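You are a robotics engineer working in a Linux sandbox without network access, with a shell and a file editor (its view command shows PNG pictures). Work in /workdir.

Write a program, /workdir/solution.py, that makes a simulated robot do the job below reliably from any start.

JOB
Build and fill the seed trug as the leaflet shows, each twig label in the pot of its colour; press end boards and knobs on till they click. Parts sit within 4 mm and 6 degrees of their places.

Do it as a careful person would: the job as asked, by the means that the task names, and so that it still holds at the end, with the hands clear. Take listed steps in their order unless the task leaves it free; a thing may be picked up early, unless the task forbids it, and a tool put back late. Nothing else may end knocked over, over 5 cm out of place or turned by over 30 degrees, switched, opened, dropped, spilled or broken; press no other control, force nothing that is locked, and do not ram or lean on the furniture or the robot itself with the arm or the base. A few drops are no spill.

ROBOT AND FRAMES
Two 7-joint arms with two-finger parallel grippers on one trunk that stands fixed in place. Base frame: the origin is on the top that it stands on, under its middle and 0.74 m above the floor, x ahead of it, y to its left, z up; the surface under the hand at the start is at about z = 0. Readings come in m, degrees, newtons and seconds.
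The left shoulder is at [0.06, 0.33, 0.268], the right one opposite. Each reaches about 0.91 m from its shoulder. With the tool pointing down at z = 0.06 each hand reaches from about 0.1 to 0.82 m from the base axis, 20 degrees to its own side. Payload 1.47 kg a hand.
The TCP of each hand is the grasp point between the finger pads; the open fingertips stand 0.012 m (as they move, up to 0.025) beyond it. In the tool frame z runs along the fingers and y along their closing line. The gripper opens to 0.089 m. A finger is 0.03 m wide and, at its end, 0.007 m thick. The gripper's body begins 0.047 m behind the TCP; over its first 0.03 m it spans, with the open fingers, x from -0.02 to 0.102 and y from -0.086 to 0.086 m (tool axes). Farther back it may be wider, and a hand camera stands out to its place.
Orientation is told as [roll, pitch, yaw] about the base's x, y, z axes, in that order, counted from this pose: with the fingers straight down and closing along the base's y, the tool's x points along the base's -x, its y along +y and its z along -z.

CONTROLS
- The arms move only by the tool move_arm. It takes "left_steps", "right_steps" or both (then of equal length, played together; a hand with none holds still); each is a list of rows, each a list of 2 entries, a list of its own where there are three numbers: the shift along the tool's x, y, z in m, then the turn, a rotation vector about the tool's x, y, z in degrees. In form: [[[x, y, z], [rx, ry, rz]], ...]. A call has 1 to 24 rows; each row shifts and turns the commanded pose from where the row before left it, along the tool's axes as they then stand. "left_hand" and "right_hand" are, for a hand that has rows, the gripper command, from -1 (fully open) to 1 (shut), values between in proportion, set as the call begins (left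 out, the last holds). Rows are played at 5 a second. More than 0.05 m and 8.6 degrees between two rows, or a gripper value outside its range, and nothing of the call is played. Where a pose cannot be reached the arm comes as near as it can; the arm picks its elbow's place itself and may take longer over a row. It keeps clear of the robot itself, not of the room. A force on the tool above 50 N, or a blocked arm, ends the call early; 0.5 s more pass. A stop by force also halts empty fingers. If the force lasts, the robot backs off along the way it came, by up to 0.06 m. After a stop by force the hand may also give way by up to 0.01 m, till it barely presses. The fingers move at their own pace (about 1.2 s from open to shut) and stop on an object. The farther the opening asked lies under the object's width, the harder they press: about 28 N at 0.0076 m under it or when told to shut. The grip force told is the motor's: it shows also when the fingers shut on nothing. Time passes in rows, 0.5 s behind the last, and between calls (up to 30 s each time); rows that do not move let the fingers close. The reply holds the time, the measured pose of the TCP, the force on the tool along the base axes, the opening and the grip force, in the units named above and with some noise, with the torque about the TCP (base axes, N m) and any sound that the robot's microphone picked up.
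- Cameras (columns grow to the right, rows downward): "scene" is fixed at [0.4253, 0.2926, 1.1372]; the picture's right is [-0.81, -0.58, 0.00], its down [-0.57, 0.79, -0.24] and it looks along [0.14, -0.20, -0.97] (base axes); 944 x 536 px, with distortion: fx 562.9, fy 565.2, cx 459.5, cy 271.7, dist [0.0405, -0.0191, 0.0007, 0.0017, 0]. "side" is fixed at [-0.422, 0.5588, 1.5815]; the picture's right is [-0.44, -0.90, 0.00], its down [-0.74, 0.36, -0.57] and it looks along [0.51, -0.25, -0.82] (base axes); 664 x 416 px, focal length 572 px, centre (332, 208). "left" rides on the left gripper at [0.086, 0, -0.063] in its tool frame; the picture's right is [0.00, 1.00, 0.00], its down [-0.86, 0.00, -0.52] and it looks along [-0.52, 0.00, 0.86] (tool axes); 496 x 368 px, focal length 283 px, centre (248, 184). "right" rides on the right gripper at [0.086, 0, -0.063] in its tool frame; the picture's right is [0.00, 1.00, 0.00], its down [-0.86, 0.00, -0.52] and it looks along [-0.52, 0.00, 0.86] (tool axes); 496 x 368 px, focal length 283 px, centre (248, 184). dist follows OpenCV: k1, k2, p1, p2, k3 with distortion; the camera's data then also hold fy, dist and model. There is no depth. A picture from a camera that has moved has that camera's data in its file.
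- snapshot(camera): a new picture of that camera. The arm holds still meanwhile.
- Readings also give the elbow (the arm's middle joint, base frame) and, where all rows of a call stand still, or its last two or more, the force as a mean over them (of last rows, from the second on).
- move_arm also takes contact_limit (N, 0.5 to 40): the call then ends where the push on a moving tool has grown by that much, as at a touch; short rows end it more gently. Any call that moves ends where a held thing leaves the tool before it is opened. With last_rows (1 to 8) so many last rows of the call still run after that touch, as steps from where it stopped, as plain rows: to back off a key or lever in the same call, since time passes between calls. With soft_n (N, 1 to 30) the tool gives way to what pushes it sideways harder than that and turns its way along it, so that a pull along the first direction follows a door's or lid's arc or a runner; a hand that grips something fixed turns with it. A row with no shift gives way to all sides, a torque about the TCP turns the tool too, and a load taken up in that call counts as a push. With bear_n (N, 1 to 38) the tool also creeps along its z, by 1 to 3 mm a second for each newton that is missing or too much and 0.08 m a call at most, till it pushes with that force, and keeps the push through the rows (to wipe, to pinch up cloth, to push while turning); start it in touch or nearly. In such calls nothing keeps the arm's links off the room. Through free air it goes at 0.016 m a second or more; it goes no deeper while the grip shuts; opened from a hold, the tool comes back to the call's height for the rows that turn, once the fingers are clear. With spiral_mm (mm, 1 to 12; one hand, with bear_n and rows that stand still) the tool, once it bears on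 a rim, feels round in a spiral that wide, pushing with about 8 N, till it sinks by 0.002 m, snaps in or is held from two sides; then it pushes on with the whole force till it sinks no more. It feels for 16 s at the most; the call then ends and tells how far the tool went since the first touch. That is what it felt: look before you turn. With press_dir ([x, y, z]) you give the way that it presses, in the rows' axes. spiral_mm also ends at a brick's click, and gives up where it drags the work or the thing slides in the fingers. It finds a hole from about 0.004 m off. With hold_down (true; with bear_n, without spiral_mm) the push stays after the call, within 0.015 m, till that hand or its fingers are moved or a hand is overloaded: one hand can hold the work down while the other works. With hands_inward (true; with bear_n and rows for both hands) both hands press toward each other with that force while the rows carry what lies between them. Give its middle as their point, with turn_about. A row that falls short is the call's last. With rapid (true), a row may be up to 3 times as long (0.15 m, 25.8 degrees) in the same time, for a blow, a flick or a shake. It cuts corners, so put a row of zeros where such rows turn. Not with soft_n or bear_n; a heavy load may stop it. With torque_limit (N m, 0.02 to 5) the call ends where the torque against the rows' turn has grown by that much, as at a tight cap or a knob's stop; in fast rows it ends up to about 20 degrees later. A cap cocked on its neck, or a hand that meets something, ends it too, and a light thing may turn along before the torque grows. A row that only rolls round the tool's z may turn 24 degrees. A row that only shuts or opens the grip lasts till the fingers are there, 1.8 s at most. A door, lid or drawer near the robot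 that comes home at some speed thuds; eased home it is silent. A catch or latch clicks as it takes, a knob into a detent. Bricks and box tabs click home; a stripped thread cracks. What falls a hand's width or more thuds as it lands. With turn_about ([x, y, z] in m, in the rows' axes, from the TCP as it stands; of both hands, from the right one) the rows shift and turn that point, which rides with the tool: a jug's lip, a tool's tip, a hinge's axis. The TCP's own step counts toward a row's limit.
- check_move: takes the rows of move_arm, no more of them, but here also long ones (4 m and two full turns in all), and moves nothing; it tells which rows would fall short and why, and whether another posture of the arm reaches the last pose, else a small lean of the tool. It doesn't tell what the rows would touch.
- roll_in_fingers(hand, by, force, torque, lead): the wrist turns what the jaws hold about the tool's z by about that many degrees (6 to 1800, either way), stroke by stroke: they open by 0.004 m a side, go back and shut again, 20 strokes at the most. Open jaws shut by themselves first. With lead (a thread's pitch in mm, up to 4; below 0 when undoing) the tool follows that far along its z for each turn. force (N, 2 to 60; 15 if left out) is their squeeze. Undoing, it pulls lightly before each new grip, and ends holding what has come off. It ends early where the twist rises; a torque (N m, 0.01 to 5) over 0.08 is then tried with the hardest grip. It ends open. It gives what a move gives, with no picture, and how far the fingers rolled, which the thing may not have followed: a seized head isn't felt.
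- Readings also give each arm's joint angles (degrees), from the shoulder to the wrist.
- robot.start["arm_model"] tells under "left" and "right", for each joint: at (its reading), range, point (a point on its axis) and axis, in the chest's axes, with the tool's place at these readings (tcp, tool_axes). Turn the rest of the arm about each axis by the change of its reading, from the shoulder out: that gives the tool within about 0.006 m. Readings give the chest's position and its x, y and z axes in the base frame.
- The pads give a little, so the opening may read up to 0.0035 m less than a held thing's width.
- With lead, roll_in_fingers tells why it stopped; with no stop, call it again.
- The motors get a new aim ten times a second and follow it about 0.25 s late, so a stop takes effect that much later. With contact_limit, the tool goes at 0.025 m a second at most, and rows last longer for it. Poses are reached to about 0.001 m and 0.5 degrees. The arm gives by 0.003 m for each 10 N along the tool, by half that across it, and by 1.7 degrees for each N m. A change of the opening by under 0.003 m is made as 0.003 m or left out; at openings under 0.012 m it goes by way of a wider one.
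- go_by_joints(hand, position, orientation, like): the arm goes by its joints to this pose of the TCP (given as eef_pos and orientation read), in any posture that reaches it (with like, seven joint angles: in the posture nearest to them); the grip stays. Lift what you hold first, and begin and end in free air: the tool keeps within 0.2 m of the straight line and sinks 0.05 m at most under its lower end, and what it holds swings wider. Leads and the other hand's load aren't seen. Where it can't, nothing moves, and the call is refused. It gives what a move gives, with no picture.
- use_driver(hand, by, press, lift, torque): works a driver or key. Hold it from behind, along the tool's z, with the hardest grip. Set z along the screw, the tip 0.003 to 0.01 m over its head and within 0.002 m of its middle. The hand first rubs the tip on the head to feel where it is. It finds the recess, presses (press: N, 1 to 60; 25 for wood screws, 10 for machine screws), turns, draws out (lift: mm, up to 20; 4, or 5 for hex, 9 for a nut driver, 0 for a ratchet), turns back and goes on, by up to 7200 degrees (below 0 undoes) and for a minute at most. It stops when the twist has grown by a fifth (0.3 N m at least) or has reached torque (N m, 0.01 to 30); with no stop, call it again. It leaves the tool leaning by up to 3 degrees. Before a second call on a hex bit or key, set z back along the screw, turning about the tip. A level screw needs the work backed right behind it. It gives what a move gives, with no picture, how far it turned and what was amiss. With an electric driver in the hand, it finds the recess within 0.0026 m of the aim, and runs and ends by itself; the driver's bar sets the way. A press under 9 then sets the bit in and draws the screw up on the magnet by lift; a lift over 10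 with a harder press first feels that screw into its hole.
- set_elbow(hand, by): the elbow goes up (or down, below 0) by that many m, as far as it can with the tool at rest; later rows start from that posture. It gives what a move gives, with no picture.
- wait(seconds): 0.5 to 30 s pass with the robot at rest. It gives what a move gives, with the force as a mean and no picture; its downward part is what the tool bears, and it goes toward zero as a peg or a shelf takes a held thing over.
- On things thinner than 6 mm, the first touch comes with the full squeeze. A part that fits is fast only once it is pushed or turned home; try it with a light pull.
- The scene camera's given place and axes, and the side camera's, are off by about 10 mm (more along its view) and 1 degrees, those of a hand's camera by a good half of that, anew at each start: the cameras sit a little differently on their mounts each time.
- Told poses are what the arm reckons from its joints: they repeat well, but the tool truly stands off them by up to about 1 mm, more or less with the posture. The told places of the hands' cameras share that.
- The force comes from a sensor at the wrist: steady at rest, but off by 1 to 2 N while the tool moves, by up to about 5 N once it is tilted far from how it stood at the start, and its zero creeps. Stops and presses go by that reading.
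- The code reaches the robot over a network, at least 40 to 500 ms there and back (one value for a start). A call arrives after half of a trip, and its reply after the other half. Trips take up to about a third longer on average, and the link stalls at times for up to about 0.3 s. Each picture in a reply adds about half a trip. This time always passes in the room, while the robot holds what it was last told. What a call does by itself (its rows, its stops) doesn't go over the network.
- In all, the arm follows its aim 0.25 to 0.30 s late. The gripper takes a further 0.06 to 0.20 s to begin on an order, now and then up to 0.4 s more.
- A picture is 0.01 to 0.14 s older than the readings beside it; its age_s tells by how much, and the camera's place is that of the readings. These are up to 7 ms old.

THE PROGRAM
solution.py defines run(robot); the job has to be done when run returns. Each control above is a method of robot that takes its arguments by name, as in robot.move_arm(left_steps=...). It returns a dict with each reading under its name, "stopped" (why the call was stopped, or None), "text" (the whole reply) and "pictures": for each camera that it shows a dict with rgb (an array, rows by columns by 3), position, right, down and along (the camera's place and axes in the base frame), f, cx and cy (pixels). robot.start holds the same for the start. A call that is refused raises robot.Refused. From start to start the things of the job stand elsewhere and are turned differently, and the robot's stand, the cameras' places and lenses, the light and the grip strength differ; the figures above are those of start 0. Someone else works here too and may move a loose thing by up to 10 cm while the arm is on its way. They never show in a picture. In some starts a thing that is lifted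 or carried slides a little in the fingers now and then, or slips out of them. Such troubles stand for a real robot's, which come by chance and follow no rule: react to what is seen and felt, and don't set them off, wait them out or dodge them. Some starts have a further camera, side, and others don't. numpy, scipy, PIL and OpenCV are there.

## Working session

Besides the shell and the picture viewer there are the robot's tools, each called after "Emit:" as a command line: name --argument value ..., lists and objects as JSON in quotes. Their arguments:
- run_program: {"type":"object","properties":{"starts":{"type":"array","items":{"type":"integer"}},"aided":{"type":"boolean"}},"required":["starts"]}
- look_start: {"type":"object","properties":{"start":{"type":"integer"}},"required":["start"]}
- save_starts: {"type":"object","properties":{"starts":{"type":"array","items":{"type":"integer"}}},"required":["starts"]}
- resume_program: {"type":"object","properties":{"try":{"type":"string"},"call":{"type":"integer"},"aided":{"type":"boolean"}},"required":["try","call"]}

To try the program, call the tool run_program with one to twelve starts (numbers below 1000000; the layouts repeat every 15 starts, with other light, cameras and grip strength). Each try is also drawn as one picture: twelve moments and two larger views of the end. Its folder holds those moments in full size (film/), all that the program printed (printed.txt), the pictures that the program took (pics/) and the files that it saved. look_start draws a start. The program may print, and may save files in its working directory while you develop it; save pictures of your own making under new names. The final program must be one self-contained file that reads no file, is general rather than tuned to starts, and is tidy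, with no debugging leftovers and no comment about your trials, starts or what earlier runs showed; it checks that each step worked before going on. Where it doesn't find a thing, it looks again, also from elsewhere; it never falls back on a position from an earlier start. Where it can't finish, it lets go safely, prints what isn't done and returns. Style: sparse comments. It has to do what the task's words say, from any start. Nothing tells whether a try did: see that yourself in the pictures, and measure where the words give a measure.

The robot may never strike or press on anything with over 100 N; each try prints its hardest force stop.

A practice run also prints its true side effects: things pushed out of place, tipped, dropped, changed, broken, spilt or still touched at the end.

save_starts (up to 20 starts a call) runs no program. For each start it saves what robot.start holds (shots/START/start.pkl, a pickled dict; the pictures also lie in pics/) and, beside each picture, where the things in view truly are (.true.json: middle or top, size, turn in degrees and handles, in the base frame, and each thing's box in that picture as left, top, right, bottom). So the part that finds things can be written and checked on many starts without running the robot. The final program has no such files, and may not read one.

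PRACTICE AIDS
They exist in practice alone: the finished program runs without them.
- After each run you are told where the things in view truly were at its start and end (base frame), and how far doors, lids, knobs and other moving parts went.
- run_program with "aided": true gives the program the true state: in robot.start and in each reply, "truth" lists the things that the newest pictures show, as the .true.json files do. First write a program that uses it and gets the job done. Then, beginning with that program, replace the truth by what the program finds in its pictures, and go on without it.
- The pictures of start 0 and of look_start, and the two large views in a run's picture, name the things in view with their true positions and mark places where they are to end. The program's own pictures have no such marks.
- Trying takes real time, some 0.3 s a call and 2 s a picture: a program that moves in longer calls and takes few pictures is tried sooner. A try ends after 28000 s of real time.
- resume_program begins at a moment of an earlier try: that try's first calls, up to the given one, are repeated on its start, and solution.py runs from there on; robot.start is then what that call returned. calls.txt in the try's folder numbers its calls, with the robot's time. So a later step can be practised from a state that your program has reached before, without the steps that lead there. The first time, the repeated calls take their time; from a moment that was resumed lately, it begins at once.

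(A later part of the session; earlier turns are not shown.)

```bash
cd /workdir && cat src/00*.py; cat src/30_shapes.py src/40_sight.py
```

```text
# ---------------------------------------------------------------- the shapes of the parts

PAINTS = {"red": (1.3, -0.3), "yellow": (0.38, -1.4), "blue": (-0.35, 0.37),
          "purple": (0.62, 0.65), "white": (0.21, -0.22), "green": (-0.55, -0.75)}
SURFACES = ("none", "any", "paint", "wood", "pale", "sage", "dark", "ruddy", "soil", *PAINTS)
EDGE = np.dtype([("point", float, 3), ("along", float, 3), ("faces", float, (2, 3)), ("surface", int),
                 ("sharp", bool), ("depth", float)])


def edge(a, b, faces, surface, depth, sharp=True, spacing=7.0):
    """Samples of the edge from a to b, where two faces with these normals meet."""
    a, b = np.array(a, float), np.array(b, float)
    count = int(np.ceil(np.linalg.norm(b - a) / spacing))
    samples = np.zeros(count, EDGE)
    samples["point"] = (a + (b - a) * (np.arange(count)[:, None] + 0.5) / count) * MM
    samples["along"], samples["faces"], samples["sharp"] = unit(b - a), unit(np.array(faces, float)), sharp
    samples["surface"], samples["depth"] = SURFACES.index(surface), depth * MM
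    return samples


def placed(edges, pose):
    edges = edges.copy()
    edges["point"] = apply(pose, edges["point"])
    edges["along"], edges["faces"] = edges["along"] @ pose[:3, :3].T, edges["faces"] @ pose[:3, :3].T
    return edges


def prism(outline, z0, z1, surface, depth, corners=True):
    """Edges of a prism whose outline runs anticlockwise, or clockwise round a hole."""
    points = np.c_[outline, np.zeros(len(outline))]
    ends = np.roll(points, -1, 0)
    sides = np.cross(ends - points, UP)
    edges = []
    for k, (a, b) in enumerate(zip(points, ends)):
        edges += [edge(a + z * UP, b + z * UP, (face, sides[k]), surface, depth) for z, face in ((z0, -UP), (z1, UP))]
        if corners:
            edges.append(edge(a + z0 * UP, a + z1 * UP, (sides[k - 1], sides[k]), surface, depth))
    return np.concatenate(edges)


def upright(half_outline, thickness, surface, depth):
    """Edges of a board that stands along x, from the right half of its outline."""
    outline = half_outline + [(-x, z) for x, z in reversed(half_outline)]
    return placed(prism(outline, -thickness / 2, thickness / 2, surface, depth), turn("x", 90))


def oblong(x0, x1, y0, y1):
    return [(x0, y0), (x1, y0), (x1, y1), (x0, y1)]


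def lathe(profile, surface, depth, sides=24):
    """Edges of a turned shape; the profile of (radius, height) runs with the material on its left."""
    profile = np.array([(r, 0, z) for r, z in profile], float)
    normals = unit(np.cross([0, 1, 0], np.diff(profile, axis=0)))
    facet = [turn("z", side * 180 / sides)[:3, :3] for side in (-1, 1)]
    edges = []
    for k, normal in enumerate(normals):
        if abs(normal[0]) > 0.3 and np.linalg.norm(profile[k + 1] - profile[k]) > 3:
            edges.append(edge(profile[k], profile[k + 1], [f @ normal for f in facet], surface, depth, False, 4.0))
        if k:
            edges.append(edge(profile[k] - [0, 1, 0], profile[k] + [0, 1, 0], normals[k - 1:k + 1], surface, depth,
                              normals[k - 1] @ normal < 0.5))
    return np.concatenate([placed(np.concatenate(edges), turn("z", 360 * k / sides)) for k in range(sides)])


def hole(x, y, radius, z0, z1, surface, depth, sides):
    profile = [(radius + 1, z1), (radius, z1), (radius, z0), (radius + 1, z0)]
    edges = lathe(profile, surface, depth, sides)
    return placed(edges[edges["sharp"]], shift(x * MM, y * MM))


def both(edges):
    return np.concatenate([edges, placed(edges, turn("z", 180))])


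def twice(boxes):
    return boxes.at([np.eye(4), turn("z", 180)])


class Shape:
    """What a part looks like and what room it takes; the origin lies under its middle."""

    def __init__(self, name, edges, boxes, heart, repeat=180, solid=None):
        self.name, self.boxes, self.repeat = name, boxes, repeat
        self.solid = boxes if solid is None else solid
        self.heart, self.heart_surface = np.array(heart[0]) * MM, SURFACES.index(heart[1])
        edges = np.concatenate(edges)
        beside = Boxes([shift(*p) for p in edges["point"] + 0.7 * MM * unit(edges["faces"].sum(1))],
                       np.zeros((len(edges), 3)), np.zeros(len(edges)))
        self.edges = np.random.default_rng(0).permutation(edges[beside.gaps(self.solid, MM) > 0])
        self.radius = np.hypot(*self.edges["point"][:, :2].T).max()


POT_PLACES = {"red": (-66, 35), "yellow": (0, 35), "blue": (66, 35),
              "purple": (-66, -35), "white": (0, -35), "green": (66, -35)}

FLOOR = Shape(
    "floor",
    [prism(oblong(-125, 125, -84, 84), 0, 14, "wood", 8),
     both(prism(oblong(99.7, 110.3, -30.5, 30.5)[::-1], 0, 14, "none", 2, corners=False)),
     both(prism(oblong(89.3, 97.5, -57.7, 57.7), 14, 32, "none", 3))],
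    block(-125, 125, -84, 84, 0, 14) + twice(block(89.3, 97.5, -57.7, 57.7, 14, 32)), ((0, 0, 14), "wood"))

END_BOXES = join([block(-82, 82, -5, 5, 0, 15.5), block(-65.5, 65.5, -5, 5, 15.5, 36), block(-16, 16, -5, 5, 36, 112),
                  twice(block(74.8, 82, -5, 5, 15.5, 38)), block(-30, 30, -5, 5, -13, 0),
                  twice(block(-32, 0, -5, 5, 0, 90.7).at(shift(0.0655, 0, 0.036) @ turn("y", -33.08)))])
END = Shape(
    "end board",
    [upright([(82, 0), (82, 38), (76.3, 38), (74.8, 33), (74.8, 15.5), (65.5, 15.5), (65.5, 36), (16, 112)],
             10, "sage", 4),
     prism(oblong(-30, 30, -5, 5), -13, 0, "none", 3), lathe([(4, 113), (4, 133), (3, 134.5), (0, 134.5)], "none", 2, 16)],
    END_BOXES + drum(4, 112, 134, 4), ((0, 0, 50), "sage"), solid=END_BOXES + drum(2.7, 112, 133, 4))

SLAT = Shape(
    "slat", [upright([(98, 0), (99.4, 4), (99.4, 14), (110.6, 14), (110.6, 4), (112, 0), (123, 0), (123, 34)],
                     8, "pale", 3.5)],
    join([block(-123, 123, -4, 4, 14, 34), block(-99.4, 99.4, -4, 4, 0, 14), twice(block(110.7, 123, -4, 4, 0, 14))]),
    ((0, 0, 30), "pale"))

PLATE = Shape(
    "pot plate",
    [prism(oblong(-99, 99, -65, 65), 0, 6, "wood", 5)] + [hole(x, y, 20.5, 0, 6, "wood", 4, 20)
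                                                         for x, y in POT_PLACES.values()],
    join([block(-99, 99, -14.5, 14.5, 0, 6), twice(block(-99, 99, 55.5, 65, 0, 6)),
          twice(block(86.5, 99, -65, 65, 0, 6)), twice(block(20.5, 45.5, -65, 65, 0, 6))]), ((0, 0, 6), "wood"))

HANDLE = Shape(
    "handle", [prism(oblong(-122, 122, -11, 11), 0, 12, "wood", 7), both(hole(105, 0, 4.6, 0, 12, "none", 2, 12))],
    block(-122, 122, -11, 11, 0, 12), ((0, 0, 8), "wood"))

POT = Shape(
    "pot",
    [lathe([(0, 0), (15, 0), (16.9, 9)], "any", 6), lathe([(16.9, 9), (21.6, 32)], "paint", 6),
     lathe([(21.6, 32), (23.1, 33.5), (23.3, 44.5), (22.4, 45.8), (21.2, 46.2)], "paint", 2),
     lathe([(21.2, 46.2), (20.5, 45.6), (20.45, 43)], "none", 1),
     lathe([(20, 45), (20, 46.2), (0, 46.2)], "soil", 5)],
    drum(23.3, 32, 46.5, 12) + drum(21.6, 16, 32) + drum(18.3, 0, 16), ((0, 0, 42), "soil"), 0,
    drum(21, 32, 41) + drum(16, 16, 32) + drum(13.5, 0, 16))

LABEL = Shape(
    "label",
    [lathe([(0, 0), (3.5, 0), (4.5, 2), (4.5, 42)], "dark", 3.5, 16), lathe([(4.5, 42), (4.5, 71)], "wood", 3.5, 16),
     lathe([(4.5, 71), (4.5, 86.5), (3.3, 88), (0, 88)], "paint", 3.5, 16)],
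    drum(4.5, 0, 88, 4), ((0, 0, 57), "any"), 0, drum(3, 0, 87, 4))

KNOB = Shape(
    "knob", [lathe([(0, 0), (9, 0), (9.7, 1.5), (9.7, 14.5), (8.6, 17), (6, 19), (0, 20)], "ruddy", 5)],
    drum(10, 0, 20), ((0, 0, 12), "ruddy"), 0, drum(8, 1, 16))

END_RACK = Shape("end rack", [prism(oblong(-60, 60, -48, 48), 0, 18, "dark", 6)],
                 block(-60, 60, -48, 48, 0, 18), ((0, 0, 18), "dark"))
SLAT_RACK = Shape("slat rack", [prism(oblong(-50, 50, -40, 40), 0, 12, "dark", 5)],
                  block(-50, 50, -41, 41, 0, 23), ((0, 0, 12), "dark"), solid=block(-48, 48, -40, 40, 0, 12))
HOLDER = Shape("label holder", [prism(oblong(-118, 118, -17, 17), 0, 26, "dark", 7)],
               block(-118, 118, -17, 17, 0, 26), ((0, 0, 20), "any"))

LEAFLET_FACE = shift(0, -0.09, 0.006) @ turn("x", 58)
LEAFLET = Shape(
    "leaflet", [placed(prism(oblong(-212, 212, 0, 296), -2, 0, "pale", 7), LEAFLET_FACE)],
    block(-215, 215, -6, 310, -8, 1).at(LEAFLET_FACE) + block(-215, 215, 50, 108, 0, 220), ((0, -11, 131), "any"), 360,
    block(-212, 212, 0, 296, -2, 0).at(LEAFLET_FACE))

STOCK = {END_RACK: [(END, shift(0, y, 0.018)) for y in (-0.027, 0.027)],
         SLAT_RACK: [(SLAT, shift(0, y, 0.012)) for y in (-0.026, 0.026)],
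         HOLDER: [(LABEL, shift(0.04 * k - 0.1, 0, 0.005)) for k in range(6)]}
PLATE_STAND = 0.009
PAINTED = {shape: np.array([apply(turn("z", yaw), (r * MM, 0, z * MM)) for yaw in range(0, 360, 15)])
           for shape, r, z in ((POT, 21.8, 45), (LABEL, 1.5, 83))}


class Thing:
    """A part where it is believed to be, with the things that rest in it."""

    def __init__(self, shape, pose, carrier=None):
        self.shape, self.pose, self.carrier, self.load = shape, pose, None, []
        self.colour, self.tints, self.seen_from = "", [], np.inf
        self.rest_on(carrier)

    def __str__(self):
        return f"{self.colour} {self.shape.name}".strip()

    def rest_on(self, carrier):
        if self.carrier:
            self.carrier.load.remove(self)
        self.carrier = carrier
        if carrier:
            carrier.load.append(self)

    def with_load(self):
        return [self] + [thing for part in self.load for thing in part.with_load()]

    def move(self, pose):
        change = pose @ inverse(self.pose)
        for thing in self.with_load():
            thing.pose = change @ thing.pose

    def edges(self):
        edges = self.shape.edges.copy()
        edges["surface"][edges["surface"] == SURFACES.index("paint")] = SURFACES.index(self.colour or "any")
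        return edges

    def whole(self):
        """Its shape in its colour, together with what rests in it."""
        if not self.load or self.shape is HOLDER:
            shape = copy.copy(self.shape)
            shape.edges = self.edges()
            return shape
        parts = [(part.shape, inverse(self.pose) @ part.pose) for part in self.with_load()]
        return Shape(self.shape.name, [placed(shape.edges, pose) for shape, pose in parts],
                     join(shape.boxes.at(pose) for shape, pose in parts), ((0, 0, 25), "any"),
                     solid=join(shape.solid.at(pose) for shape, pose in parts))

    def boxes(self):
        return self.shape.boxes.at(self.pose)

    def solid(self):
        return self.shape.solid.at(self.pose)


# ---------------------------------------------------------------- seeing

TABLE = ((0.0, 1.1), (-0.46, 0.46))
RESTING = np.array([0.02, 0.02, 0.0002, 0.001, 0.001, 0.2])
NUDGED = np.array([0.003, 0.003, 0.0002, 0.001, 0.001, 0.03])
MOUNTING = np.array([0.008, 0.008, 0.012, 0.017, 0.017, 0.017])
POSTURE = np.array([0.0006, 0.0006, 0.0006, 0.0015, 0.0015, 0.0015])
GRIPPED = np.array([0.004, 0.0005, 0.004, 0.004, 0.06, 0.004])


def ramp(values, zero, one):
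    return np.clip((values - zero) / (one - zero), 0, 1)


def grid(xs, ys, step):
    x, y = np.meshgrid(np.arange(*xs, step), np.arange(*ys, step))
    return np.stack([x.ravel(), y.ravel(), np.zeros(x.size)], 1)


class Camera:
    """What is learned about a camera: how it sits on its mount, and how it shows the table's blue."""

    def __init__(self):
        self.pose = np.eye(4)
        self.table = None


class View:
    """One picture, with the robot's body as it stood then."""

    def __init__(self, picture, camera, body):
        self.camera, self.body, self.nudge = camera, body, np.eye(4)
        self.told = shift(*picture["position"])
        axes = np.transpose([picture["right"], picture["down"], picture["along"]])
        self.told[:3, :3] = Rotation.from_matrix(axes).as_matrix()
        self.lens = np.array([[picture["f"], 0, picture["cx"] - 0.5],
                              [0, picture.get("fy", picture["f"]), picture["cy"] - 0.5], [0, 0, 1]])
        rgb = np.asarray(picture["rgb"], np.float32)
        self.size = np.array(rgb.shape[1::-1])
        if "dist" in picture:
            maps = cv2.initUndistortRectifyMap(self.lens, np.array(picture["dist"], float), None, self.lens,
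                                               tuple(self.size), cv2.CV_32FC1)
            rgb = cv2.remap(rgb, *maps, cv2.INTER_CUBIC, borderMode=cv2.BORDER_REPLICATE).clip(0, 255)
        self.rgb = rgb
        logs = np.log(cv2.GaussianBlur(rgb, (0, 0), 0.8) + 2)
        if camera.table is None:
            spots = grid((0.15, 0.85), (-0.3, 0.3), 0.01)
            colours = self.read(logs, self.project(spots[self.frames(spots)]))
            blue = colours[:, 2] - colours[:, 0]
            camera.table = np.median(colours[blue > np.percentile(blue, 80) - 0.15], 0)
        self.logs = logs - camera.table
        self.surfaces = self.sort_surfaces()

    def sort_surfaces(self):
        r, g, b = self.logs.transpose(2, 0, 1)
        red, warm, light = r - g, r - b, (r + g + b) / 3
        timber = ramp(warm, 0.55, 0.7) * ramp(red, 0.1, 0.2) * ramp(red, 1.0, 0.8)
        other = ramp(np.hypot(red, b - g), 0.12, 0.25)
        other = np.maximum(other, ramp(light, -0.7, -1.0))
        layers = [0 * r, other, other, timber,
                  ramp(warm, 0.25, 0.38) * ramp(warm, 0.78, 0.65) * ramp(light, -1.0, -0.7) * ramp(red, 0.05, 0.14),
                  ramp(g - (r + b) / 2, 0.09, 0.15) * ramp(red, 0.2, 0.1),
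                  timber * ramp(light, 0.0, -0.2), ramp(red, 0.6, 0.8) * ramp(b - g, 0.25, 0.1),
                  ramp(warm, 0.15, 0.4) * ramp(light, -0.35, -0.65) * ramp(red, 0.95, 0.7) * ramp(red, -0.1, 0.1)]
        for paint in PAINTS.values():
            likeness = (red + 1j * (b - g)) / complex(*paint)
            depth = ramp(abs(likeness), 0.45, 0.65) * ramp(abs(likeness), 2.0, 1.6)
            layers.append(depth * ramp(abs(np.angle(likeness)), 0.42, 0.25))
        return (np.array(layers) * 255).astype(np.uint8)

    @property
    def pose(self):
        return self.told @ self.camera.pose @ self.nudge

    @property
    def eye(self):
        return self.pose[:3, 3]

    def project(self, points):
        rays = apply(inverse(self.pose), points) @ self.lens.T
        return rays[..., :2] / np.maximum(rays[..., 2:], 1e-3)

    def frames(self, points, margin=4):
        pixels = self.project(points)
        ahead = apply(inverse(self.pose), points)[..., 2] > 0.02
        return ahead & ((pixels > margin) & (pixels < self.size - 1 - margin)).all(-1)

    @staticmethod
    def read(image, pixels):
        x, y = np.rint(pixels).astype(int).T
        return image[y.clip(0, image.shape[0] - 1), x.clip(0, image.shape[1] - 1)]

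    def free_of(self, boxes):
        """A mask of the pixels that these boxes do not cover."""
        mask = np.ones(self.size[::-1], np.uint8)
        corners = boxes.corners()
        ahead = apply(inverse(self.pose), corners)[..., 2] > 0.004
        for pixels, keep in zip(self.project(corners), ahead):
            if keep.sum() > 2:
                cv2.fillConvexPoly(mask, cv2.convexHull(pixels[keep].clip(-20000, 20000).astype(np.int32)), 0)
        mask[[0, -1]] = mask[:, [0, -1]] = 0
        return mask

    def outline(self, shape, poses, mask, samples):
        """For each pose, at how many samples the shape's colour ends on its outline, and out of how many."""
        edges = shape.edges[shape.edges["surface"] > 0][:samples]
        out = unit(edges["faces"].sum(1))
        relative = (inverse(self.pose) @ poses).astype(np.float32)
        eyes = -(relative[:, None, :3, 3] @ relative[:, :3, :3])[:, 0]
        first, second = (eyes @ face.T > (face * edges["point"]).sum(1) for face in edges["faces"].transpose(1, 0, 2))
        pose, sample = np.nonzero(first != second)
        cameras = (self.lens.astype(np.float32) @ relative[:, :3])[pose]
        shown, free = [], 1
        for offset in (-edges["depth"][:, None], np.maximum(edges["depth"][:, None], 0.005)):
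            points = np.c_[edges["point"] + out * offset, np.ones(len(edges))].astype(np.float32)
            rays = np.einsum("nij,nj->in", cameras, points[sample])
            x, y = (rays[:2] / np.maximum(rays[2], 1e-4) + 0.5).clip(0, self.size[:, None] - 1).astype(int)
            shown.append(self.surfaces[edges["surface"][sample], y, x] / 255)
            free = free * mask[y, x]
        found = np.bincount(pose, free * shown[0] * (1 - 0.8 * shown[1]), len(poses))
        return found, np.bincount(pose, 0.35 + 0.65 * free, len(poses))

    def find(self, shape, rest, covered, around=None, within=0.14):
        """Where the shape shows best, resting on the table as `rest` does, and how well."""
        mask = self.free_of(self.body + covered)
        step = 0.008 if shape is LEAFLET else 0.004
        spots = grid(*TABLE, step) if around is None else grid(*np.add.outer(around[:2], (-within, within)), step)
        heart = apply(rest, shape.heart)
        hearts = spots + heart * UP
        pixels = self.project(hearts)
        shows = self.read(self.surfaces[shape.heart_surface], pixels) > 70
        spots = spots[self.frames(hearts) & shows & (self.read(mask, pixels) > 0)]
        centred = shift(-heart[0], -heart[1]) @ rest
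        standing = lean_of(rest) < 1
        turn_step = np.degrees(1.7 * step / max(shape.radius, 0 if standing else 0.045))
        yaws = np.arange(0, (shape.repeat if standing else 360) or 1, turn_step)
        poses = np.tile(np.array([turn("z", yaw) @ centred for yaw in yaws], np.float32), (len(spots), 1, 1))
        poses[:, :3, 3] += np.repeat(spots, len(yaws), 0)

        def spread(some, scale):
            turns = CHANCE.normal(size=(len(some), 1)) * np.radians(turn_step) * scale * 0.6 * (len(yaws) > 1)
            some[:, :3, :3] = Rotation.from_rotvec(turns * UP).as_matrix() @ some[:, :3, :3]
            some[:, :2, 3] += CHANCE.normal(size=(len(some), 2)) * step * scale * 0.6
            return some

        return best_pose({self: mask}, shape, poses, spread)

    def visible_edges(self, thing, others):
        """The thing's edge samples that show in this view, and which of them lie on its outline."""
        edges = placed(thing.edges(), thing.pose)
        sight = unit(self.eye - edges["point"])
        facing = np.einsum("nij,nj->ni", edges["faces"], sight) > 0
        outline = facing[:, 0] != facing[:, 1]
        keep = (outline | (facing[:, 0] & edges["sharp"])) & self.frames(edges["point"], 6)
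        keep &= (abs((sight * edges["along"]).sum(1)) < 0.95) & (edges["surface"] != SURFACES.index("soil"))
        edges, outline, sight = edges[keep], outline[keep], sight[keep]
        lifted = edges["point"] + 0.3 * MM * unit(edges["faces"].sum(1)) + MM * sight
        keep = ~(thing.solid() + others + self.body).hide(self.eye, lifted)
        return edges[keep], outline[keep]

    def tint(self, thing, others):
        """The colour of the thing's paint as (weight, red, blue), if it shows."""
        points = apply(thing.pose, PAINTED[thing.shape])
        points = points[self.frames(points)]
        points = points[~(others + self.body).hide(self.eye, points)]
        if len(points) < len(PAINTED[thing.shape]) / 3:
            return []
        r, g, b = self.read(self.logs, self.project(points)).T
        return [(len(points) / np.linalg.norm(points[0] - self.eye) ** 4, np.median(r - g), np.median(b - g))]

    def table_top(self):
        """The outline of the table's top, as far as it shows."""
        spots = grid(*TABLE, 0.01)
        blue = (self.read(self.surfaces[SURFACES.index("any")], self.project(spots)) < 60) & self.frames(spots)
        blue = cv2.erode(blue.reshape(len(np.unique(spots[:, 1])), -1).astype(np.uint8), np.ones((3, 3)))
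        return cv2.convexHull(spots[blue.ravel() > 0, :2].astype(np.float32))

    def match(self, edges, outline, reach):
        """Where the picture has an edge within reach of each sample: pixels, normals and weights."""
        pixels = self.project(edges["point"])
        along = unit(self.project(edges["point"] + MM * edges["along"]) - pixels)
        normals = along[:, ::-1] * [-1, 1]
        outward = self.project(edges["point"] + MM * unit(edges["faces"].sum(1))) - pixels
        normals *= np.where((outward * normals).sum(1) < 0, -1, 1)[:, None]
        offsets = np.arange(-reach - 2, reach + 2.01, 0.5)
        line = pixels[:, None] + normals[:, None] * offsets[:, None]
        profile = np.mean([cv2.remap(self.rgb, (line + along[:, None] * k).astype(np.float32), None, cv2.INTER_CUBIC,
                                     borderMode=cv2.BORDER_REPLICATE) for k in (-1, 0, 1)], 0)
        slope = np.linalg.norm(profile[:, 4:-2] - profile[:, 2:-4], axis=2)
        strength = slope[:, 1:-1] / (25 + profile[:, 4:-4].mean(2))
        peaks = (slope[:, 1:-1] >= slope[:, 2:]) & (slope[:, 1:-1] > slope[:, :-2])
        x, y = np.rint(line).clip(0, self.size - 1).astype(int).transpose(2, 0, 1)
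        own = self.surfaces[edges["surface"][:, None], y, x] / 255
        fits = 0.15 + (own[:, :-8] - own[:, 8:]).clip(0) * outline[:, None]
        scores = np.sqrt(strength) * peaks * fits * np.exp(-(offsets[4:-4] / reach) ** 2)
        rows, best = np.arange(len(edges)), scores.argmax(1)
        a, b, c = (slope[rows, best + k] for k in range(3))
        found = offsets[4:-4][best] + (0.25 * (a - c) / (a - 2 * b + c - 1e-9)).clip(-0.5, 0.5)
        weights = ramp(strength[rows, best], 0.04, 0.25) * peaks[rows, best]
        return pixels + normals * found[:, None], normals, weights


def best_pose(masks, shape, poses, spread):
    """The pose near one of those given at which the shape's outline shows best in the views, and how well."""
    if not len(poses):
        return None, 0.0

    def best(some, samples, keep):
        parts = np.array_split(some, len(some) // 20000 + 1)
        found, count = np.sum([np.hstack([view.outline(shape, part, mask, samples) for part in parts])
                               for view, mask in masks.items()], 0)
        scores = found / (count + 1)
        return some[np.argsort(-scores)[:keep]], scores.max()

    total = (shape.edges["surface"] > 0).sum()
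    for samples, keep in ((max(24, total // 12), 4000), (max(80, total // 3), 60)):
        poses, score = best(poses, samples, keep)
    for scale, keep in ((1.0, 20), (0.6, 8), (0.3, 1)):
        poses, score = best(np.concatenate([poses, spread(np.repeat(poses, 400 // len(poses), 0), scale)]), total, keep)
    pose = np.array(poses[0], float)
    pose[:3, :3] = Rotation.from_matrix(pose[:3, :3]).as_matrix()
    return pose, score


def solids(things, but=None):
    return join([thing.solid().grown(MM) for thing in things if thing is not but])


def leverage(frame, points, pulls):
    pulls = pulls @ frame[:3, :3]
    return np.c_[pulls, np.cross(apply(inverse(frame), points), pulls)]


def fit(views, slack, things, reaches=(4, 3, 2, 1.5), cameras=(), axes=None):
    """Moves each thing in `slack`, within its slack, till the edges of it and its load lie on those in the views.

    The listed cameras are set right on their mounts as well. The slack counts along the base's axes, or in the
    frames in `axes`. Returns the standard deviations that remain for each thing.
    """
    unknowns = [*slack, *cameras, *views]
    place = {unknown: slice(6 * k, 6 * k + 6) for k, unknown in enumerate(unknowns)}
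    stiffness = np.concatenate([*slack.values(), *[MOUNTING] * len(cameras), *[POSTURE] * len(views)]) ** -2.0
    moved = np.concatenate([np.zeros(6 * len(slack)), *[untwist(camera.pose) for camera in cameras],
                            *[untwist(view.nudge) for view in views]])

    def frame_of(thing):
        return (axes or {}).get(thing, shift(*apply(thing.pose, thing.shape.heart)))

    owners = {part: thing for thing in sorted(slack, key=lambda t: -len(t.with_load())) for part in thing.with_load()}
    for reach in reaches:
        matches = []
        for part, owner in owners.items():
            others = solids(things, part)
            for view in views:
                edges, outline = view.visible_edges(part, others)
                use = outline | (reach < 5)
                if use.sum() > 2:
                    found = view.match(edges[use], outline[use], reach)
                    matches.append((view, part, owner, apply(inverse(part.pose), edges["point"][use]), *found))
        for _ in range(4):
            normal, pull = np.diag(stiffness), -stiffness * moved
            for view, part, owner, local, pixels, normals, weights in matches:
                points = apply(part.pose, local)
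                here, seen = view.project(points), apply(inverse(view.pose), points)
                misses = ((pixels - here) * normals).sum(1)
                pulls = np.c_[normals * view.lens[0, 0], -((here - view.lens[:2, 2]) * normals).sum(1)] / seen[:, 2:]
                pulls = pulls @ view.pose[:3, :3].T
                rows = {owner: leverage(frame_of(owner), points, pulls), view: -leverage(view.pose, points, pulls)}
                if view.camera in cameras:
                    rows[view.camera] = rows[view]
                weights = weights / (1 + (misses / (0.3 * reach)) ** 2) ** 2 / 0.7 ** 2
                index = np.r_[tuple(place[unknown] for unknown in rows)]
                jacobian = np.hstack(list(rows.values()))
                normal[np.ix_(index, index)] += jacobian.T * weights @ jacobian
                pull[index] += jacobian.T @ (weights * misses)
            step = np.linalg.solve(normal, pull)
            moved += step
            poses = {part: frame_of(owner) @ twist(step[place[owner]]) @ inverse(frame_of(owner)) @ part.pose
                     for part, owner in owners.items()}
            for part, pose in poses.items():
                part.pose = pose
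            for camera in cameras:
                camera.pose = camera.pose @ twist(step[place[camera]])
            for view in views:
                view.nudge = view.nudge @ twist(step[place[view]])
    deviations = np.sqrt(np.diag(np.linalg.inv(normal)))
    return {thing: deviations[place[thing]] for thing in slack}


def support(views, parts, things):
    """The share of the parts' outlines that the views bear out, and the number of samples that this rests on."""
    hits = []
    for part, view in itertools.product(parts, views):
        edges, outline = view.visible_edges(part, solids(things, part))
        edges = edges[outline & (edges["surface"] > 0)]
        if len(edges):
            near = max(1.2, 1.1 * MM * view.lens[0, 0] / apart(view.pose, part.pose))
            pixels, normals, weights = view.match(edges, np.ones(len(edges), bool), np.ceil(2 * near))
            misses = abs(((pixels - view.project(edges["point"])) * normals).sum(1))
            x, y = np.rint(pixels - 2 * normals).clip(0, view.size - 1).astype(int).T
            hits.append((misses < near) & (weights > 0.15) & (view.surfaces[edges["surface"], y, x] > 60))
    hits = np.concatenate([[], *hits])
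    return (hits.mean() if len(hits) else 0.0), len(hits)

cat: 'src/00*.py': No such file or directory
```

```bash
cd /workdir && cat src/50_hand.py src/60_bench.py
```

```text
# ---------------------------------------------------------------- moving

STILL = [[0.0, 0.0, 0.0], [0.0, 0.0, 0.0]]
ROW_SHIFT, ROW_TURN = 0.04, 8.0
SLIDING = np.array([1, 0, 1, 0, 1, 0])


class Slipped(Trouble):
    """What a hand held has left it."""


class Barred(Trouble):
    """An arm cannot get to where it was sent."""


def eased(rows):
    """Fractions along a stretch that would take this many rows at full speed, with a soft start and end."""
    steps = np.arange(int(np.ceil(rows + 1.2)))
    speed = np.minimum(1, (np.minimum(steps, steps[::-1]) + 0.6) / 1.8)
    return np.cumsum(speed) / speed.sum()


def straight(start, goal, step):
    way = untwist(inverse(start) @ goal)
    rows = max(apart(start, goal) / step, angle_between(start, goal) / ROW_TURN * ROW_SHIFT / 2 / step)
    return [start @ twist(way * part) for part in eased(rows)]


def room(boxes, poses, obstacles, most=0.05):
    """For each pose, the gap between the boxes there and the obstacles or the table."""
    poses = np.reshape(poses, (-1, 4, 4))
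    if not len(poses):
        return np.zeros(0)
    there = boxes.at(poses)
    return np.minimum(there.gaps(obstacles, most), there.bottom()).reshape(len(poses), -1).min(1)


class Hand:
    """One arm with its gripper and camera."""

    def __init__(self, bench, name):
        self.bench, self.name, self.camera = bench, name, Camera()
        self.arm = Arm(bench.state["arm_model"][name], bench.state["chest position"])
        self.held, self.grasp, self.grip, self.held_width = None, None, None, 0.0
        side = np.sign(self.arm.shoulder[1])
        self.parked = np.array([self.arm.sign * side * 75, -25, 0, 125, 0, 80, 0])

    def reading(self, key):
        return np.array(self.bench.state[f"{self.name}_{key}"], float)

    @property
    def other(self):
        return next(hand for hand in self.bench.hands if hand is not self)

    @property
    def pose(self):
        pose = shift(*self.reading("eef_pos"))
        pose[:3, :3] = Rotation.from_euler("xyz", self.reading("orientation"), degrees=True).as_matrix()
        return pose @ FINGERS_DOWN

    @property
    def joints(self):
        return self.reading("joint angles")

    @property
    def opening(self):
        return float(self.reading("grip_width"))

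    def body(self, joints=None):
        pose = self.pose if joints is None else self.arm.tool(joints)
        links = self.arm.links(self.joints if joints is None else joints)
        return join([*links, self.arm.column, hand_boxes(self.opening).at(pose)])

    def body_to_stay(self):
        """Its body where it stands if it holds something, else where it would wait."""
        return self.body(None if self.held else self.parked)

    def tool_boxes(self):
        boxes = hand_boxes(self.opening)
        if self.held:
            sunk = inverse(self.pose) @ raised(self.held.pose, -0.02)
            boxes += self.held.shape.boxes.at([self.grip, sunk])
        return boxes

    def take(self, thing, grasp):
        thing.rest_on(None)
        self.held, self.grasp, self.held_width = thing, grasp, self.opening
        self.grip = inverse(self.pose) @ thing.pose
        self.square_grip()

    def square_grip(self):
        """The flat pads leave a part only a slide along them and a turn about their closing line."""
        self.grip = twist(untwist(self.grip @ self.grasp.pose) * SLIDING) @ inverse(self.grasp.pose)
        self.held.move(self.pose @ self.grip)

    def find_slide(self, views):
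        """Searches the views for how the held part has slid in the fingers."""
        steps = np.array([0.004, 0, 0.004, 0, 0.07, 0])
        slides = twist(list(itertools.product(range(-7, 8), [0], range(-2, 13), [0], range(-10, 11), [0])) * steps)
        pads = self.pose @ shift(z=0.012)

        def spread(some, scale):
            return pads @ twist(CHANCE.normal(size=(len(some), 6)) * steps * scale * 0.6) @ inverse(pads) @ some

        pose, _ = best_pose({view: view.free_of(view.body) for view in views}, self.held.whole(),
                            pads @ slides @ shift(z=-0.012) @ inverse(self.grasp.pose), spread)
        self.held.move(pose)

    def call(self, method, **arguments):
        try:
            self.bench.state = getattr(self.bench.robot, method)(**arguments)
        except self.bench.robot.Refused as refusal:
            raise Trouble(f"the {self.name} arm refused a move: {refusal}") from None
        for hand in self.bench.hands:
            hand.mind_load()
        return self.bench.state["stopped"]

    def mind_load(self):
        if self.held:
            self.held.move(self.pose @ self.grip)
            if self.opening < self.held_width - 0.004:
                thing, self.held = self.held, None
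                raise Slipped(f"the {thing} slipped out of the {self.name} hand")

    def play(self, rows, opening=None, **options):
        if opening is not None:
            options[f"{self.name}_hand"] = float(np.clip(1 - 2 * opening / FULL_OPENING, -1, 1))
        return self.call("move_arm", **{f"{self.name}_steps": rows}, **options)

    def rows_through(self, poses):
        steps = [untwist(inverse(a) @ b) for a, b in zip([self.pose, *poses], poses)]
        return [[step[:3].tolist(), np.degrees(step[3:]).tolist()] for step in steps]

    def follow(self, poses, **options):
        """Leads the tool through the poses; returns why it stopped early, if it did."""
        for part in np.array_split(poses, -(-len(poses) // 22)):
            stopped = self.play(self.rows_through(part) + [STILL] * 2, **options)
            if stopped:
                return stopped
        return None

    def glide(self, goal, step=0.015, **options):
        return self.follow(straight(self.pose, goal, step), **options)

    def arrive(self, goal, within=0.002):
        """Takes up what is left of the way to the goal."""
        for _ in range(2):
            if apart(self.pose, goal) < within and angle_between(self.pose, goal) < within * 500:
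                return
            if apart(self.pose, goal) > 0.03 or angle_between(self.pose, goal) > 12 or self.glide(goal):
                break
        if apart(self.pose, goal) > 0.003 or angle_between(self.pose, goal) > 2:
            raise Barred(f"the {self.name} arm fell short")

    def bear(self, force, **options):
        """Presses straight down with this force."""
        self.play([STILL] * 6, bear_n=force, press_dir=(-UP @ self.pose[:3, :3]).tolist(), **options)

    def set_opening(self, opening):
        if abs(opening - self.opening) > 0.002:
            self.play([STILL], opening)

    def arm_room(self, postures, obstacles, most=0.05):
        count = len(postures)
        gaps = [np.minimum(link.gaps(obstacles, most), link.bottom()).reshape(count, -1).min(1)
                for link in self.arm.links(postures)[1:]]
        return np.min(gaps, 0)

    def robot_room(self, postures, tool, other):
        """The gap between this arm with its tool and the rest of the robot, at each posture."""
        poses = self.arm.tool(postures)
        own = tool.at(poses).gaps(MAST + other + self.arm.column, 0.06).reshape(len(poses), -1).min(1)
        return np.minimum(own, self.arm_room(postures, MAST + other, 0.06) + 0.01)

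    def lifted(self, near):
        """Postures above this one, drawn in or out where the arm's reach asks for it."""
        pose = self.arm.tool(near)[0]
        outward = unit((pose[:3, 3] - self.arm.shoulder) * [1, 1, 0])
        pulls = (0, -0.03, -0.07, -0.12, -0.2, -0.3, 0.05, 0.12)
        postures = [near]
        for height in (0.04, 0.09, 0.16, 0.24, 0.34):
            joints, fine = self.arm.solve([shift(*(outward * pull + UP * height)) @ pose for pull in pulls])
            fine &= abs(joints[:, 6] - near[6]) < 90
            postures += list(joints[fine][:1])
        return postures

    def stretch(self, start, goal):
        poses = self.arm.tool(np.linspace(start, goal, 9))
        rows = 8 * max(max(apart(a, b) / ROW_SHIFT, angle_between(a, b) / ROW_TURN) for a, b in zip(poses, poses[1:]))
        return start + np.outer(eased(rows), goal - start) if rows > 0.01 else np.zeros((0, 7))

    def ways(self, start, goal):
        """Lists of postures to go by, from the most direct to ever wider detours."""
        ups, downs = self.lifted(start), self.lifted(goal)
        pairs = [(ups[i], downs[j]) for i, j in sorted(itertools.product(range(len(ups)), range(len(downs))), key=sum)]
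        yield from pairs
        for up, down in pairs:
            yield up, *[np.r_[end[0], self.parked[1:6], end[6]] for end in (up, down)], down
        for up, down in pairs[:12] * 5:
            middle = up + (down - up) * CHANCE.random(7) + CHANCE.normal(size=7) * [20, 15, 0, 20, 10, 15, 30]
            joints, fine = self.arm.solve(self.arm.tool(middle))
            if fine[0] and abs(joints[0] - middle).max() < 40:
                yield up, joints[0], down

    def route(self, goal):
        """Tool poses along a free way to the goal posture, or None."""
        start, fine = self.arm.solve(self.pose)
        start = start[0] if fine[0] and abs(start[0, 6] - self.joints[6]) < 90 else self.joints
        tool, obstacles, other = self.tool_boxes(), self.bench.obstacles(self.held), self.other.body()
        ends = self.arm.tool([start, goal])
        end_room, end_height = room(tool, ends, obstacles), room(tool, ends, Boxes(), 1.0)
        end_robot = self.robot_room(np.array([start, goal]), tool, other)
        verdicts = {}

        def free(a, b, berth):
            key = (a.tobytes(), b.tobytes(), berth)
            if key not in verdicts:
                postures = np.linspace(a, b, 2 * len(self.stretch(a, b)) + 1)
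                poses = self.arm.tool(postures)
                away = (np.linalg.norm(poses[:, None, :3, 3] - ends[:, :3, 3], axis=2)
                        + 0.06 * np.linalg.norm(poses[:, None, :3, :3] - ends[:, :3, :3], axis=(2, 3)))
                wanted = np.minimum(berth, (end_room - 0.001 + 0.25 * away).min(1))
                wanted_robot = np.minimum(0.03, (end_robot - 0.003 + 0.1 * away).min(1))
                cruise = np.minimum(0.07, (end_height - 0.002 + 0.4 * away).min(1))
                verdicts[key] = ((room(tool, poses, Boxes(), 1.0) > cruise).all()
                                 and (room(tool, poses, obstacles) > wanted).all()
                                 and (self.arm_room(postures, obstacles) > wanted).all()
                                 and (self.robot_room(postures, tool, other) > wanted_robot).all())
            return verdicts[key]

        for berth, tries in ((0.045, 20), (self.bench.berth, None)):
            for way in itertools.islice(self.ways(start, goal), tries):
                legs = list(zip([start, *way], [*way, goal]))
                if all(free(*leg, berth) for leg in (legs[0], legs[-1], *legs[1:-1])):
                    return self.arm.tool(np.concatenate([*[self.stretch(*leg) for leg in legs], [goal]]))
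        return None

    def travel(self, goal, **options):
        """Goes to a tool pose by a free way; the other arm makes room if it has to."""
        joints, fine = self.arm.solve(goal)
        if not fine[0]:
            raise Barred(f"out of the {self.name} arm's reach")
        blocked = self.robot_room(joints, self.tool_boxes(), self.other.body())[0] < 0.02
        way = None if blocked else self.route(joints[0])
        if way is None and not self.other.held and not self.other.is_parked():
            self.other.park()
            way = self.route(joints[0])
        if way is None and blocked:
            way = self.route(joints[0])
        if way is None:
            raise Barred(f"no free way for the {self.name} arm")
        stopped = self.follow(way, **options)
        if stopped:
            raise Trouble(f"the {self.name} arm was stopped on its way: {stopped}")
        self.arrive(goal)

    def is_parked(self):
        return apart(self.pose, self.arm.tool(self.parked)[0]) < 0.02

    def repose(self, joints):
        """Goes to a posture by the joints, which also brings the elbow back up."""
        pose = self.arm.tool(joints)[0] @ inverse(FINGERS_DOWN)
        self.call("go_by_joints", hand=self.name, position=pose[:3, 3].tolist(), like=list(map(float, joints)),
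                  orientation=Rotation.from_matrix(pose[:3, :3]).as_euler("xyz", degrees=True).tolist())

    def park(self):
        if not self.is_parked():
            way = self.route(self.parked)
            if way is None or self.follow(way):
                raise Barred(f"the {self.name} arm cannot get out of the way")


# ---------------------------------------------------------------- knowing where things are

NEEDED = {FLOOR: 1, LEAFLET: 1, PLATE: 1, END_RACK: 1, SLAT_RACK: 1, HANDLE: 1, HOLDER: 1, POT: 6, KNOB: 2}


def nearest_turn(pose, shape, like):
    """Of the poses at which the shape looks the same, the one turned least from `like`."""
    rest = pose[:3, :3].T @ like[:3, :3]
    yaw = np.degrees(np.arctan2(rest[1, 0] - rest[0, 1], rest[0, 0] + rest[1, 1]))
    return pose @ turn("z", shape.repeat * round(yaw / shape.repeat) if shape.repeat else yaw)


def camera_poses(target, distances, heights):
    """Tool poses from all round that have the target a little above the middle of the hand camera's picture."""
    return np.array([flat(*target, bearing) @ turn("y", 270 - height) @ turn("z", roll)
                     @ shift(z=-distance) @ turn("x", -9) @ inverse(LENS)
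                     for bearing in range(0, 360, 15) for height in heights for roll in (90, -90)
                     for distance in distances])


class Bench:
    """The table with all that is on it, the cameras and the hands."""

    def __init__(self, robot):
        self.robot, self.state = robot, robot.start
        self.hands = [Hand(self, name) for name in HANDS]
        self.scene = Camera()
        self.things = []
        self.berth = 0.045
        self.table = None

    def all_of(self, shape):
        return [thing for thing in self.things if thing.shape is shape]

    def obstacles(self, *but):
        return join([thing.boxes() for thing in self.things if thing not in but])

    def body(self):
        return join([MAST, *[hand.body() for hand in self.hands]])

    def picture(self, hand=None):
        name = hand.name if hand else "scene"
        picture = self.robot.snapshot(camera=name)["pictures"][name]
        if not hand:
            return View(picture, self.scene, self.body().grown(0.01))
        return View(picture, hand.camera, join([MAST, hand.arm.column, hand.other.body(),
                                                finger_boxes(hand.opening).at(hand.pose)]).grown(1.2 * MM))

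    def viewpoints(self, hand, points, distances, heights, merit, others, but):
        """Tool poses from which the hand's camera sees the points, as (merit, hand, pose), the best first."""
        poses = camera_poses((points.min(0) + points.max(0)) / 2, distances, heights)
        poses = np.concatenate([poses, [hand.pose]])
        joints, fine = hand.arm.solve(poses)
        tool, obstacles = hand.tool_boxes(), self.obstacles(hand.held)
        fine &= joints[:, 3] > 45
        fine[fine] = room(tool, poses[fine], obstacles) >= self.berth
        poses, joints = poses[fine], joints[fine]
        if not len(poses):
            return []
        elbow_room = hand.robot_room(joints, tool, others)
        fine = (hand.arm_room(joints, obstacles) >= self.berth) & (elbow_room > 0.035)
        lenses = poses @ LENS
        seen = (points - lenses[:, None, :3, 3]) @ lenses[:, :3, :3]
        across, down = seen[..., 0] / seen[..., 2], seen[..., 1] / seen[..., 2]
        framed = (seen[..., 2] > 0.05) & (abs(across) < 0.8) & (down > -0.58) & (down < 0.55)
        framed &= (down < 0.12) | (abs(across) < 0.33)
        worth = framed * (0.2 / np.maximum(seen[..., 2], 0.15)) ** 0.5
        way = abs(joints - hand.joints).max(1)
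        bonus = merit(lenses) * (1 - way / 1200) * np.where(way < 25, 1.1, 1.0) * (0.7 + 5 * elbow_room)
        hiding = solids([thing for thing in self.things if thing not in but]) + others + MAST
        likely = [k for k in np.argsort(-worth.mean(1) * bonus) if fine[k]][:150]
        scores = {k: (worth[k] * ~hiding.hide(lenses[k, :3, 3], points)).mean() * bonus[k] for k in likely}
        chosen = []
        for k in sorted(scores, key=lambda k: -scores[k]):
            if scores[k] > 0.02 and all(abs(joints[k] - joints[other]).max() > 35 for other in chosen):
                chosen.append(k)
        return [(scores[k], hand, poses[k]) for k in chosen[:5]]

    def go_to_look(self, viewpoints):
        """Brings a hand to the best of the viewpoints that it can get to; returns that hand, or None."""
        for _, hand, pose in sorted(viewpoints, key=lambda viewpoint: -viewpoint[0]):
            try:
                hand.set_opening(FULL_OPENING)
                hand.travel(pose)
                return hand
            except Barred:
                continue
        return None

    def look_at(self, points, distances=(0.24, 0.32, 0.42), heights=(45, 60, 75), merit=lambda lenses: 1.0,
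                hands=None, but=()):
        """A picture of the points by the free hand that sees them best."""
        hand = self.go_to_look([
            viewpoint for hand in hands or self.hands if not hand.held
            for viewpoint in self.viewpoints(hand, points, distances, heights, merit, hand.other.body_to_stay(), but)])
        if not hand:
            raise Barred("no place to look from")
        return self.picture(hand)

    def sweep(self, order):
        """Pictures of one patch of the table after another, from above and then from lower down."""
        patch = grid((-0.12, 0.13), (-0.12, 0.13), 0.04) + 0.02 * UP
        for heights in ((65, 80, 90), (40, 55)):
            for points in sorted((centre + patch for centre in grid((0.15, 0.9), (-0.25, 0.26), 0.24)), key=order):
                with contextlib.suppress(Barred):
                    yield self.look_at(points, (0.3, 0.38), heights)

    def place_by_sight(self, thing, views, slack=RESTING):
        """Fits a thing and its load to the views: True if they bear it out, False if not, None if it hardly shows."""
        before = thing.pose
        if support(views, thing.with_load(), self.things)[1] < 12:
            return None
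        fit(views, {thing: slack}, self.things, (6, 4, 2.5, 1.5))
        if support(views, thing.with_load(), self.things)[0] > 0.5:
            return True
        thing.move(before)
        return False

    def find_again(self, thing, views, near=True):
        """Searches the views for a thing that no longer stands where it did."""
        before = thing.pose
        covered = self.obstacles(*thing.with_load())
        rest = turn("z", -yaw_of(before)) @ shift(*-before[:2, 3]) @ before
        for view in views:
            pose, score = view.find(thing.whole(), rest, covered, before[:3, 3] if near else None)
            if score > 0.5:
                thing.move(nearest_turn(pose, thing.shape, before))
                if self.place_by_sight(thing, views):
                    return True
                thing.move(before)
        return False

    def notice(self, views):
        """Brings what is believed up to date with the views; returns the things that they bear out."""
        seen = []
        for thing in self.things:
            if not thing.carrier and all(hand.held is not thing for hand in self.hands):
                before, distance = thing.pose, min(apart(view.pose, thing.pose) for view in views)
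                there = self.place_by_sight(thing, views, NUDGED)
                if there or (there is False and self.find_again(thing, views)):
                    seen += thing.with_load()
                    if distance > thing.seen_from + 0.05 and apart(before, thing.pose) < 0.005:
                        thing.move(before)
                    else:
                        thing.seen_from = distance
        for thing in seen:
            if thing.shape in PAINTED:
                thing.tints += [tint for view in views for tint in view.tint(thing, solids(self.things, thing))]
        return seen

    def take_stock(self, view):
        """Adds the things that are still missing and show in the view."""
        for shape, count in NEEDED.items():
            while len(self.all_of(shape)) < count:
                rest = shift(z=PLATE_STAND if shape is PLATE else 0)
                thing = Thing(shape, rest)
                for part, place in STOCK.get(shape, []):
                    Thing(part, place, thing)
                pose, score = view.find(thing.whole(), rest, self.obstacles().grown(2 * MM))
                if score < (0.72 if shape.radius < 0.05 or shape is HANDLE else 0.5):
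                    break
                thing.move(pose)
                self.things += thing.with_load()

    def missing(self):
        return [shape for shape, count in NEEDED.items() if len(self.all_of(shape)) < count]

    def forget(self, thing):
        self.things = [other for other in self.things if other not in thing.with_load()]

    def register(self, view, anchor):
        """Nudges a view whose camera is not yet set right till the anchor shows where it is believed to be."""
        pose, score = view.find(anchor.shape, np.eye(4), Boxes(), anchor.pose[:3, 3], 0.05)
        if score > 0.6:
            change = anchor.pose @ inverse(nearest_turn(pose, anchor.shape, anchor.pose))
            view.nudge = view.nudge @ inverse(view.pose) @ change @ view.pose
        return score > 0.6

    def calibrate(self, overview):
        """Sets the cameras right on their mounts by looking at the floor from several sides."""
        floor = self.all_of(FLOOR)[0]
        views = []
        for hand in self.hands:
            own = []

            def novelty(lenses):
                likeness = [np.einsum("nij,ij->n", lenses[:, :3, :3], view.told[:3, :3]) for view in own]
                return 3.2 - np.max(likeness, 0).clip(0.3) if own else 1.0

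            for _ in range(3):
                own.append(self.look_at(outline_points(floor), (0.27, 0.33, 0.4), (50, 65, 80), novelty, [hand], [floor]))
            views += own
        views = [view for view in [*views, overview] if self.register(view, floor)]
        cameras = [hand.camera for hand in self.hands]
        fit(views, {floor: RESTING * 2}, [floor], (6, 4, 3, 2, 1.5), cameras + [self.scene])
        good = [view for view in views if support([view], [floor], [floor])[0] > 0.4
                and abs(untwist(view.nudge) / POSTURE).max() < 5]
        return views if all(sum(view.camera is camera for view in good) == 3 for camera in cameras) else None

    def survey(self):
        """Finds every part, first in the scene camera's picture and then with the hands' cameras."""
        for hand in self.hands:
            hand.glide(raised(hand.pose, max(0.36 - hand.pose[2, 3], 0.01)), 0.03)
            hand.repose(hand.parked)
        for _ in range(3):
            overview = self.picture()
            self.things = []
            self.take_stock(overview)
            views = self.calibrate(overview)
            if views:
                break
            for hand in self.hands:
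                hand.park()
        else:
            raise Trouble("the cameras could not be set right on the floor")
        self.things = self.all_of(FLOOR)
        for view in reversed(views):
            self.take_stock(view)
        self.berth = 0.02
        self.table = overview.table_top()
        seen = [thing for view in views[:-1] for thing in self.notice([view])]

        def well_seen(points):
            hiding = solids(self.things)
            return np.any([view.frames(points, 15) & ~(hiding + view.body).hide(view.eye, points) for view in views], 0)

        sweep = self.sweep(lambda points: well_seen(points).mean())
        for _ in range(50):
            unseen = [thing for thing in self.things if thing not in seen or (thing.shape in PAINTED and not thing.tints)]
            if unseen:
                thing = unseen[0].carrier or unseen[0]
                view = self.look_at(outline_points(*thing.with_load()), but=thing.with_load())
                seen += self.notice([view])
                if thing not in seen:
                    self.forget(thing)
            elif self.missing():
                view = next(sweep, None)
                if not view:
                    break
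                seen += self.notice([view])
            else:
                return self.name_colours()
            self.take_stock(view)
        raise Trouble("not found: " + ", ".join(shape.name for shape in self.missing()))

    def name_colours(self):
        for shape in PAINTED:
            things = self.all_of(shape)
            tints = [np.average([t[1:] for t in thing.tints], 0, [t[0] for t in thing.tints]) for thing in things]
            misses = np.linalg.norm(np.array(tints)[:, None] - list(PAINTS.values()), axis=2)
            for k, paint in zip(*linear_sum_assignment(misses ** 2)):
                things[k].colour = list(PAINTS)[paint]


def outline_points(*things):
    return np.concatenate([apply(thing.pose, thing.shape.edges["point"][:90 // len(things)]) for thing in things])
```

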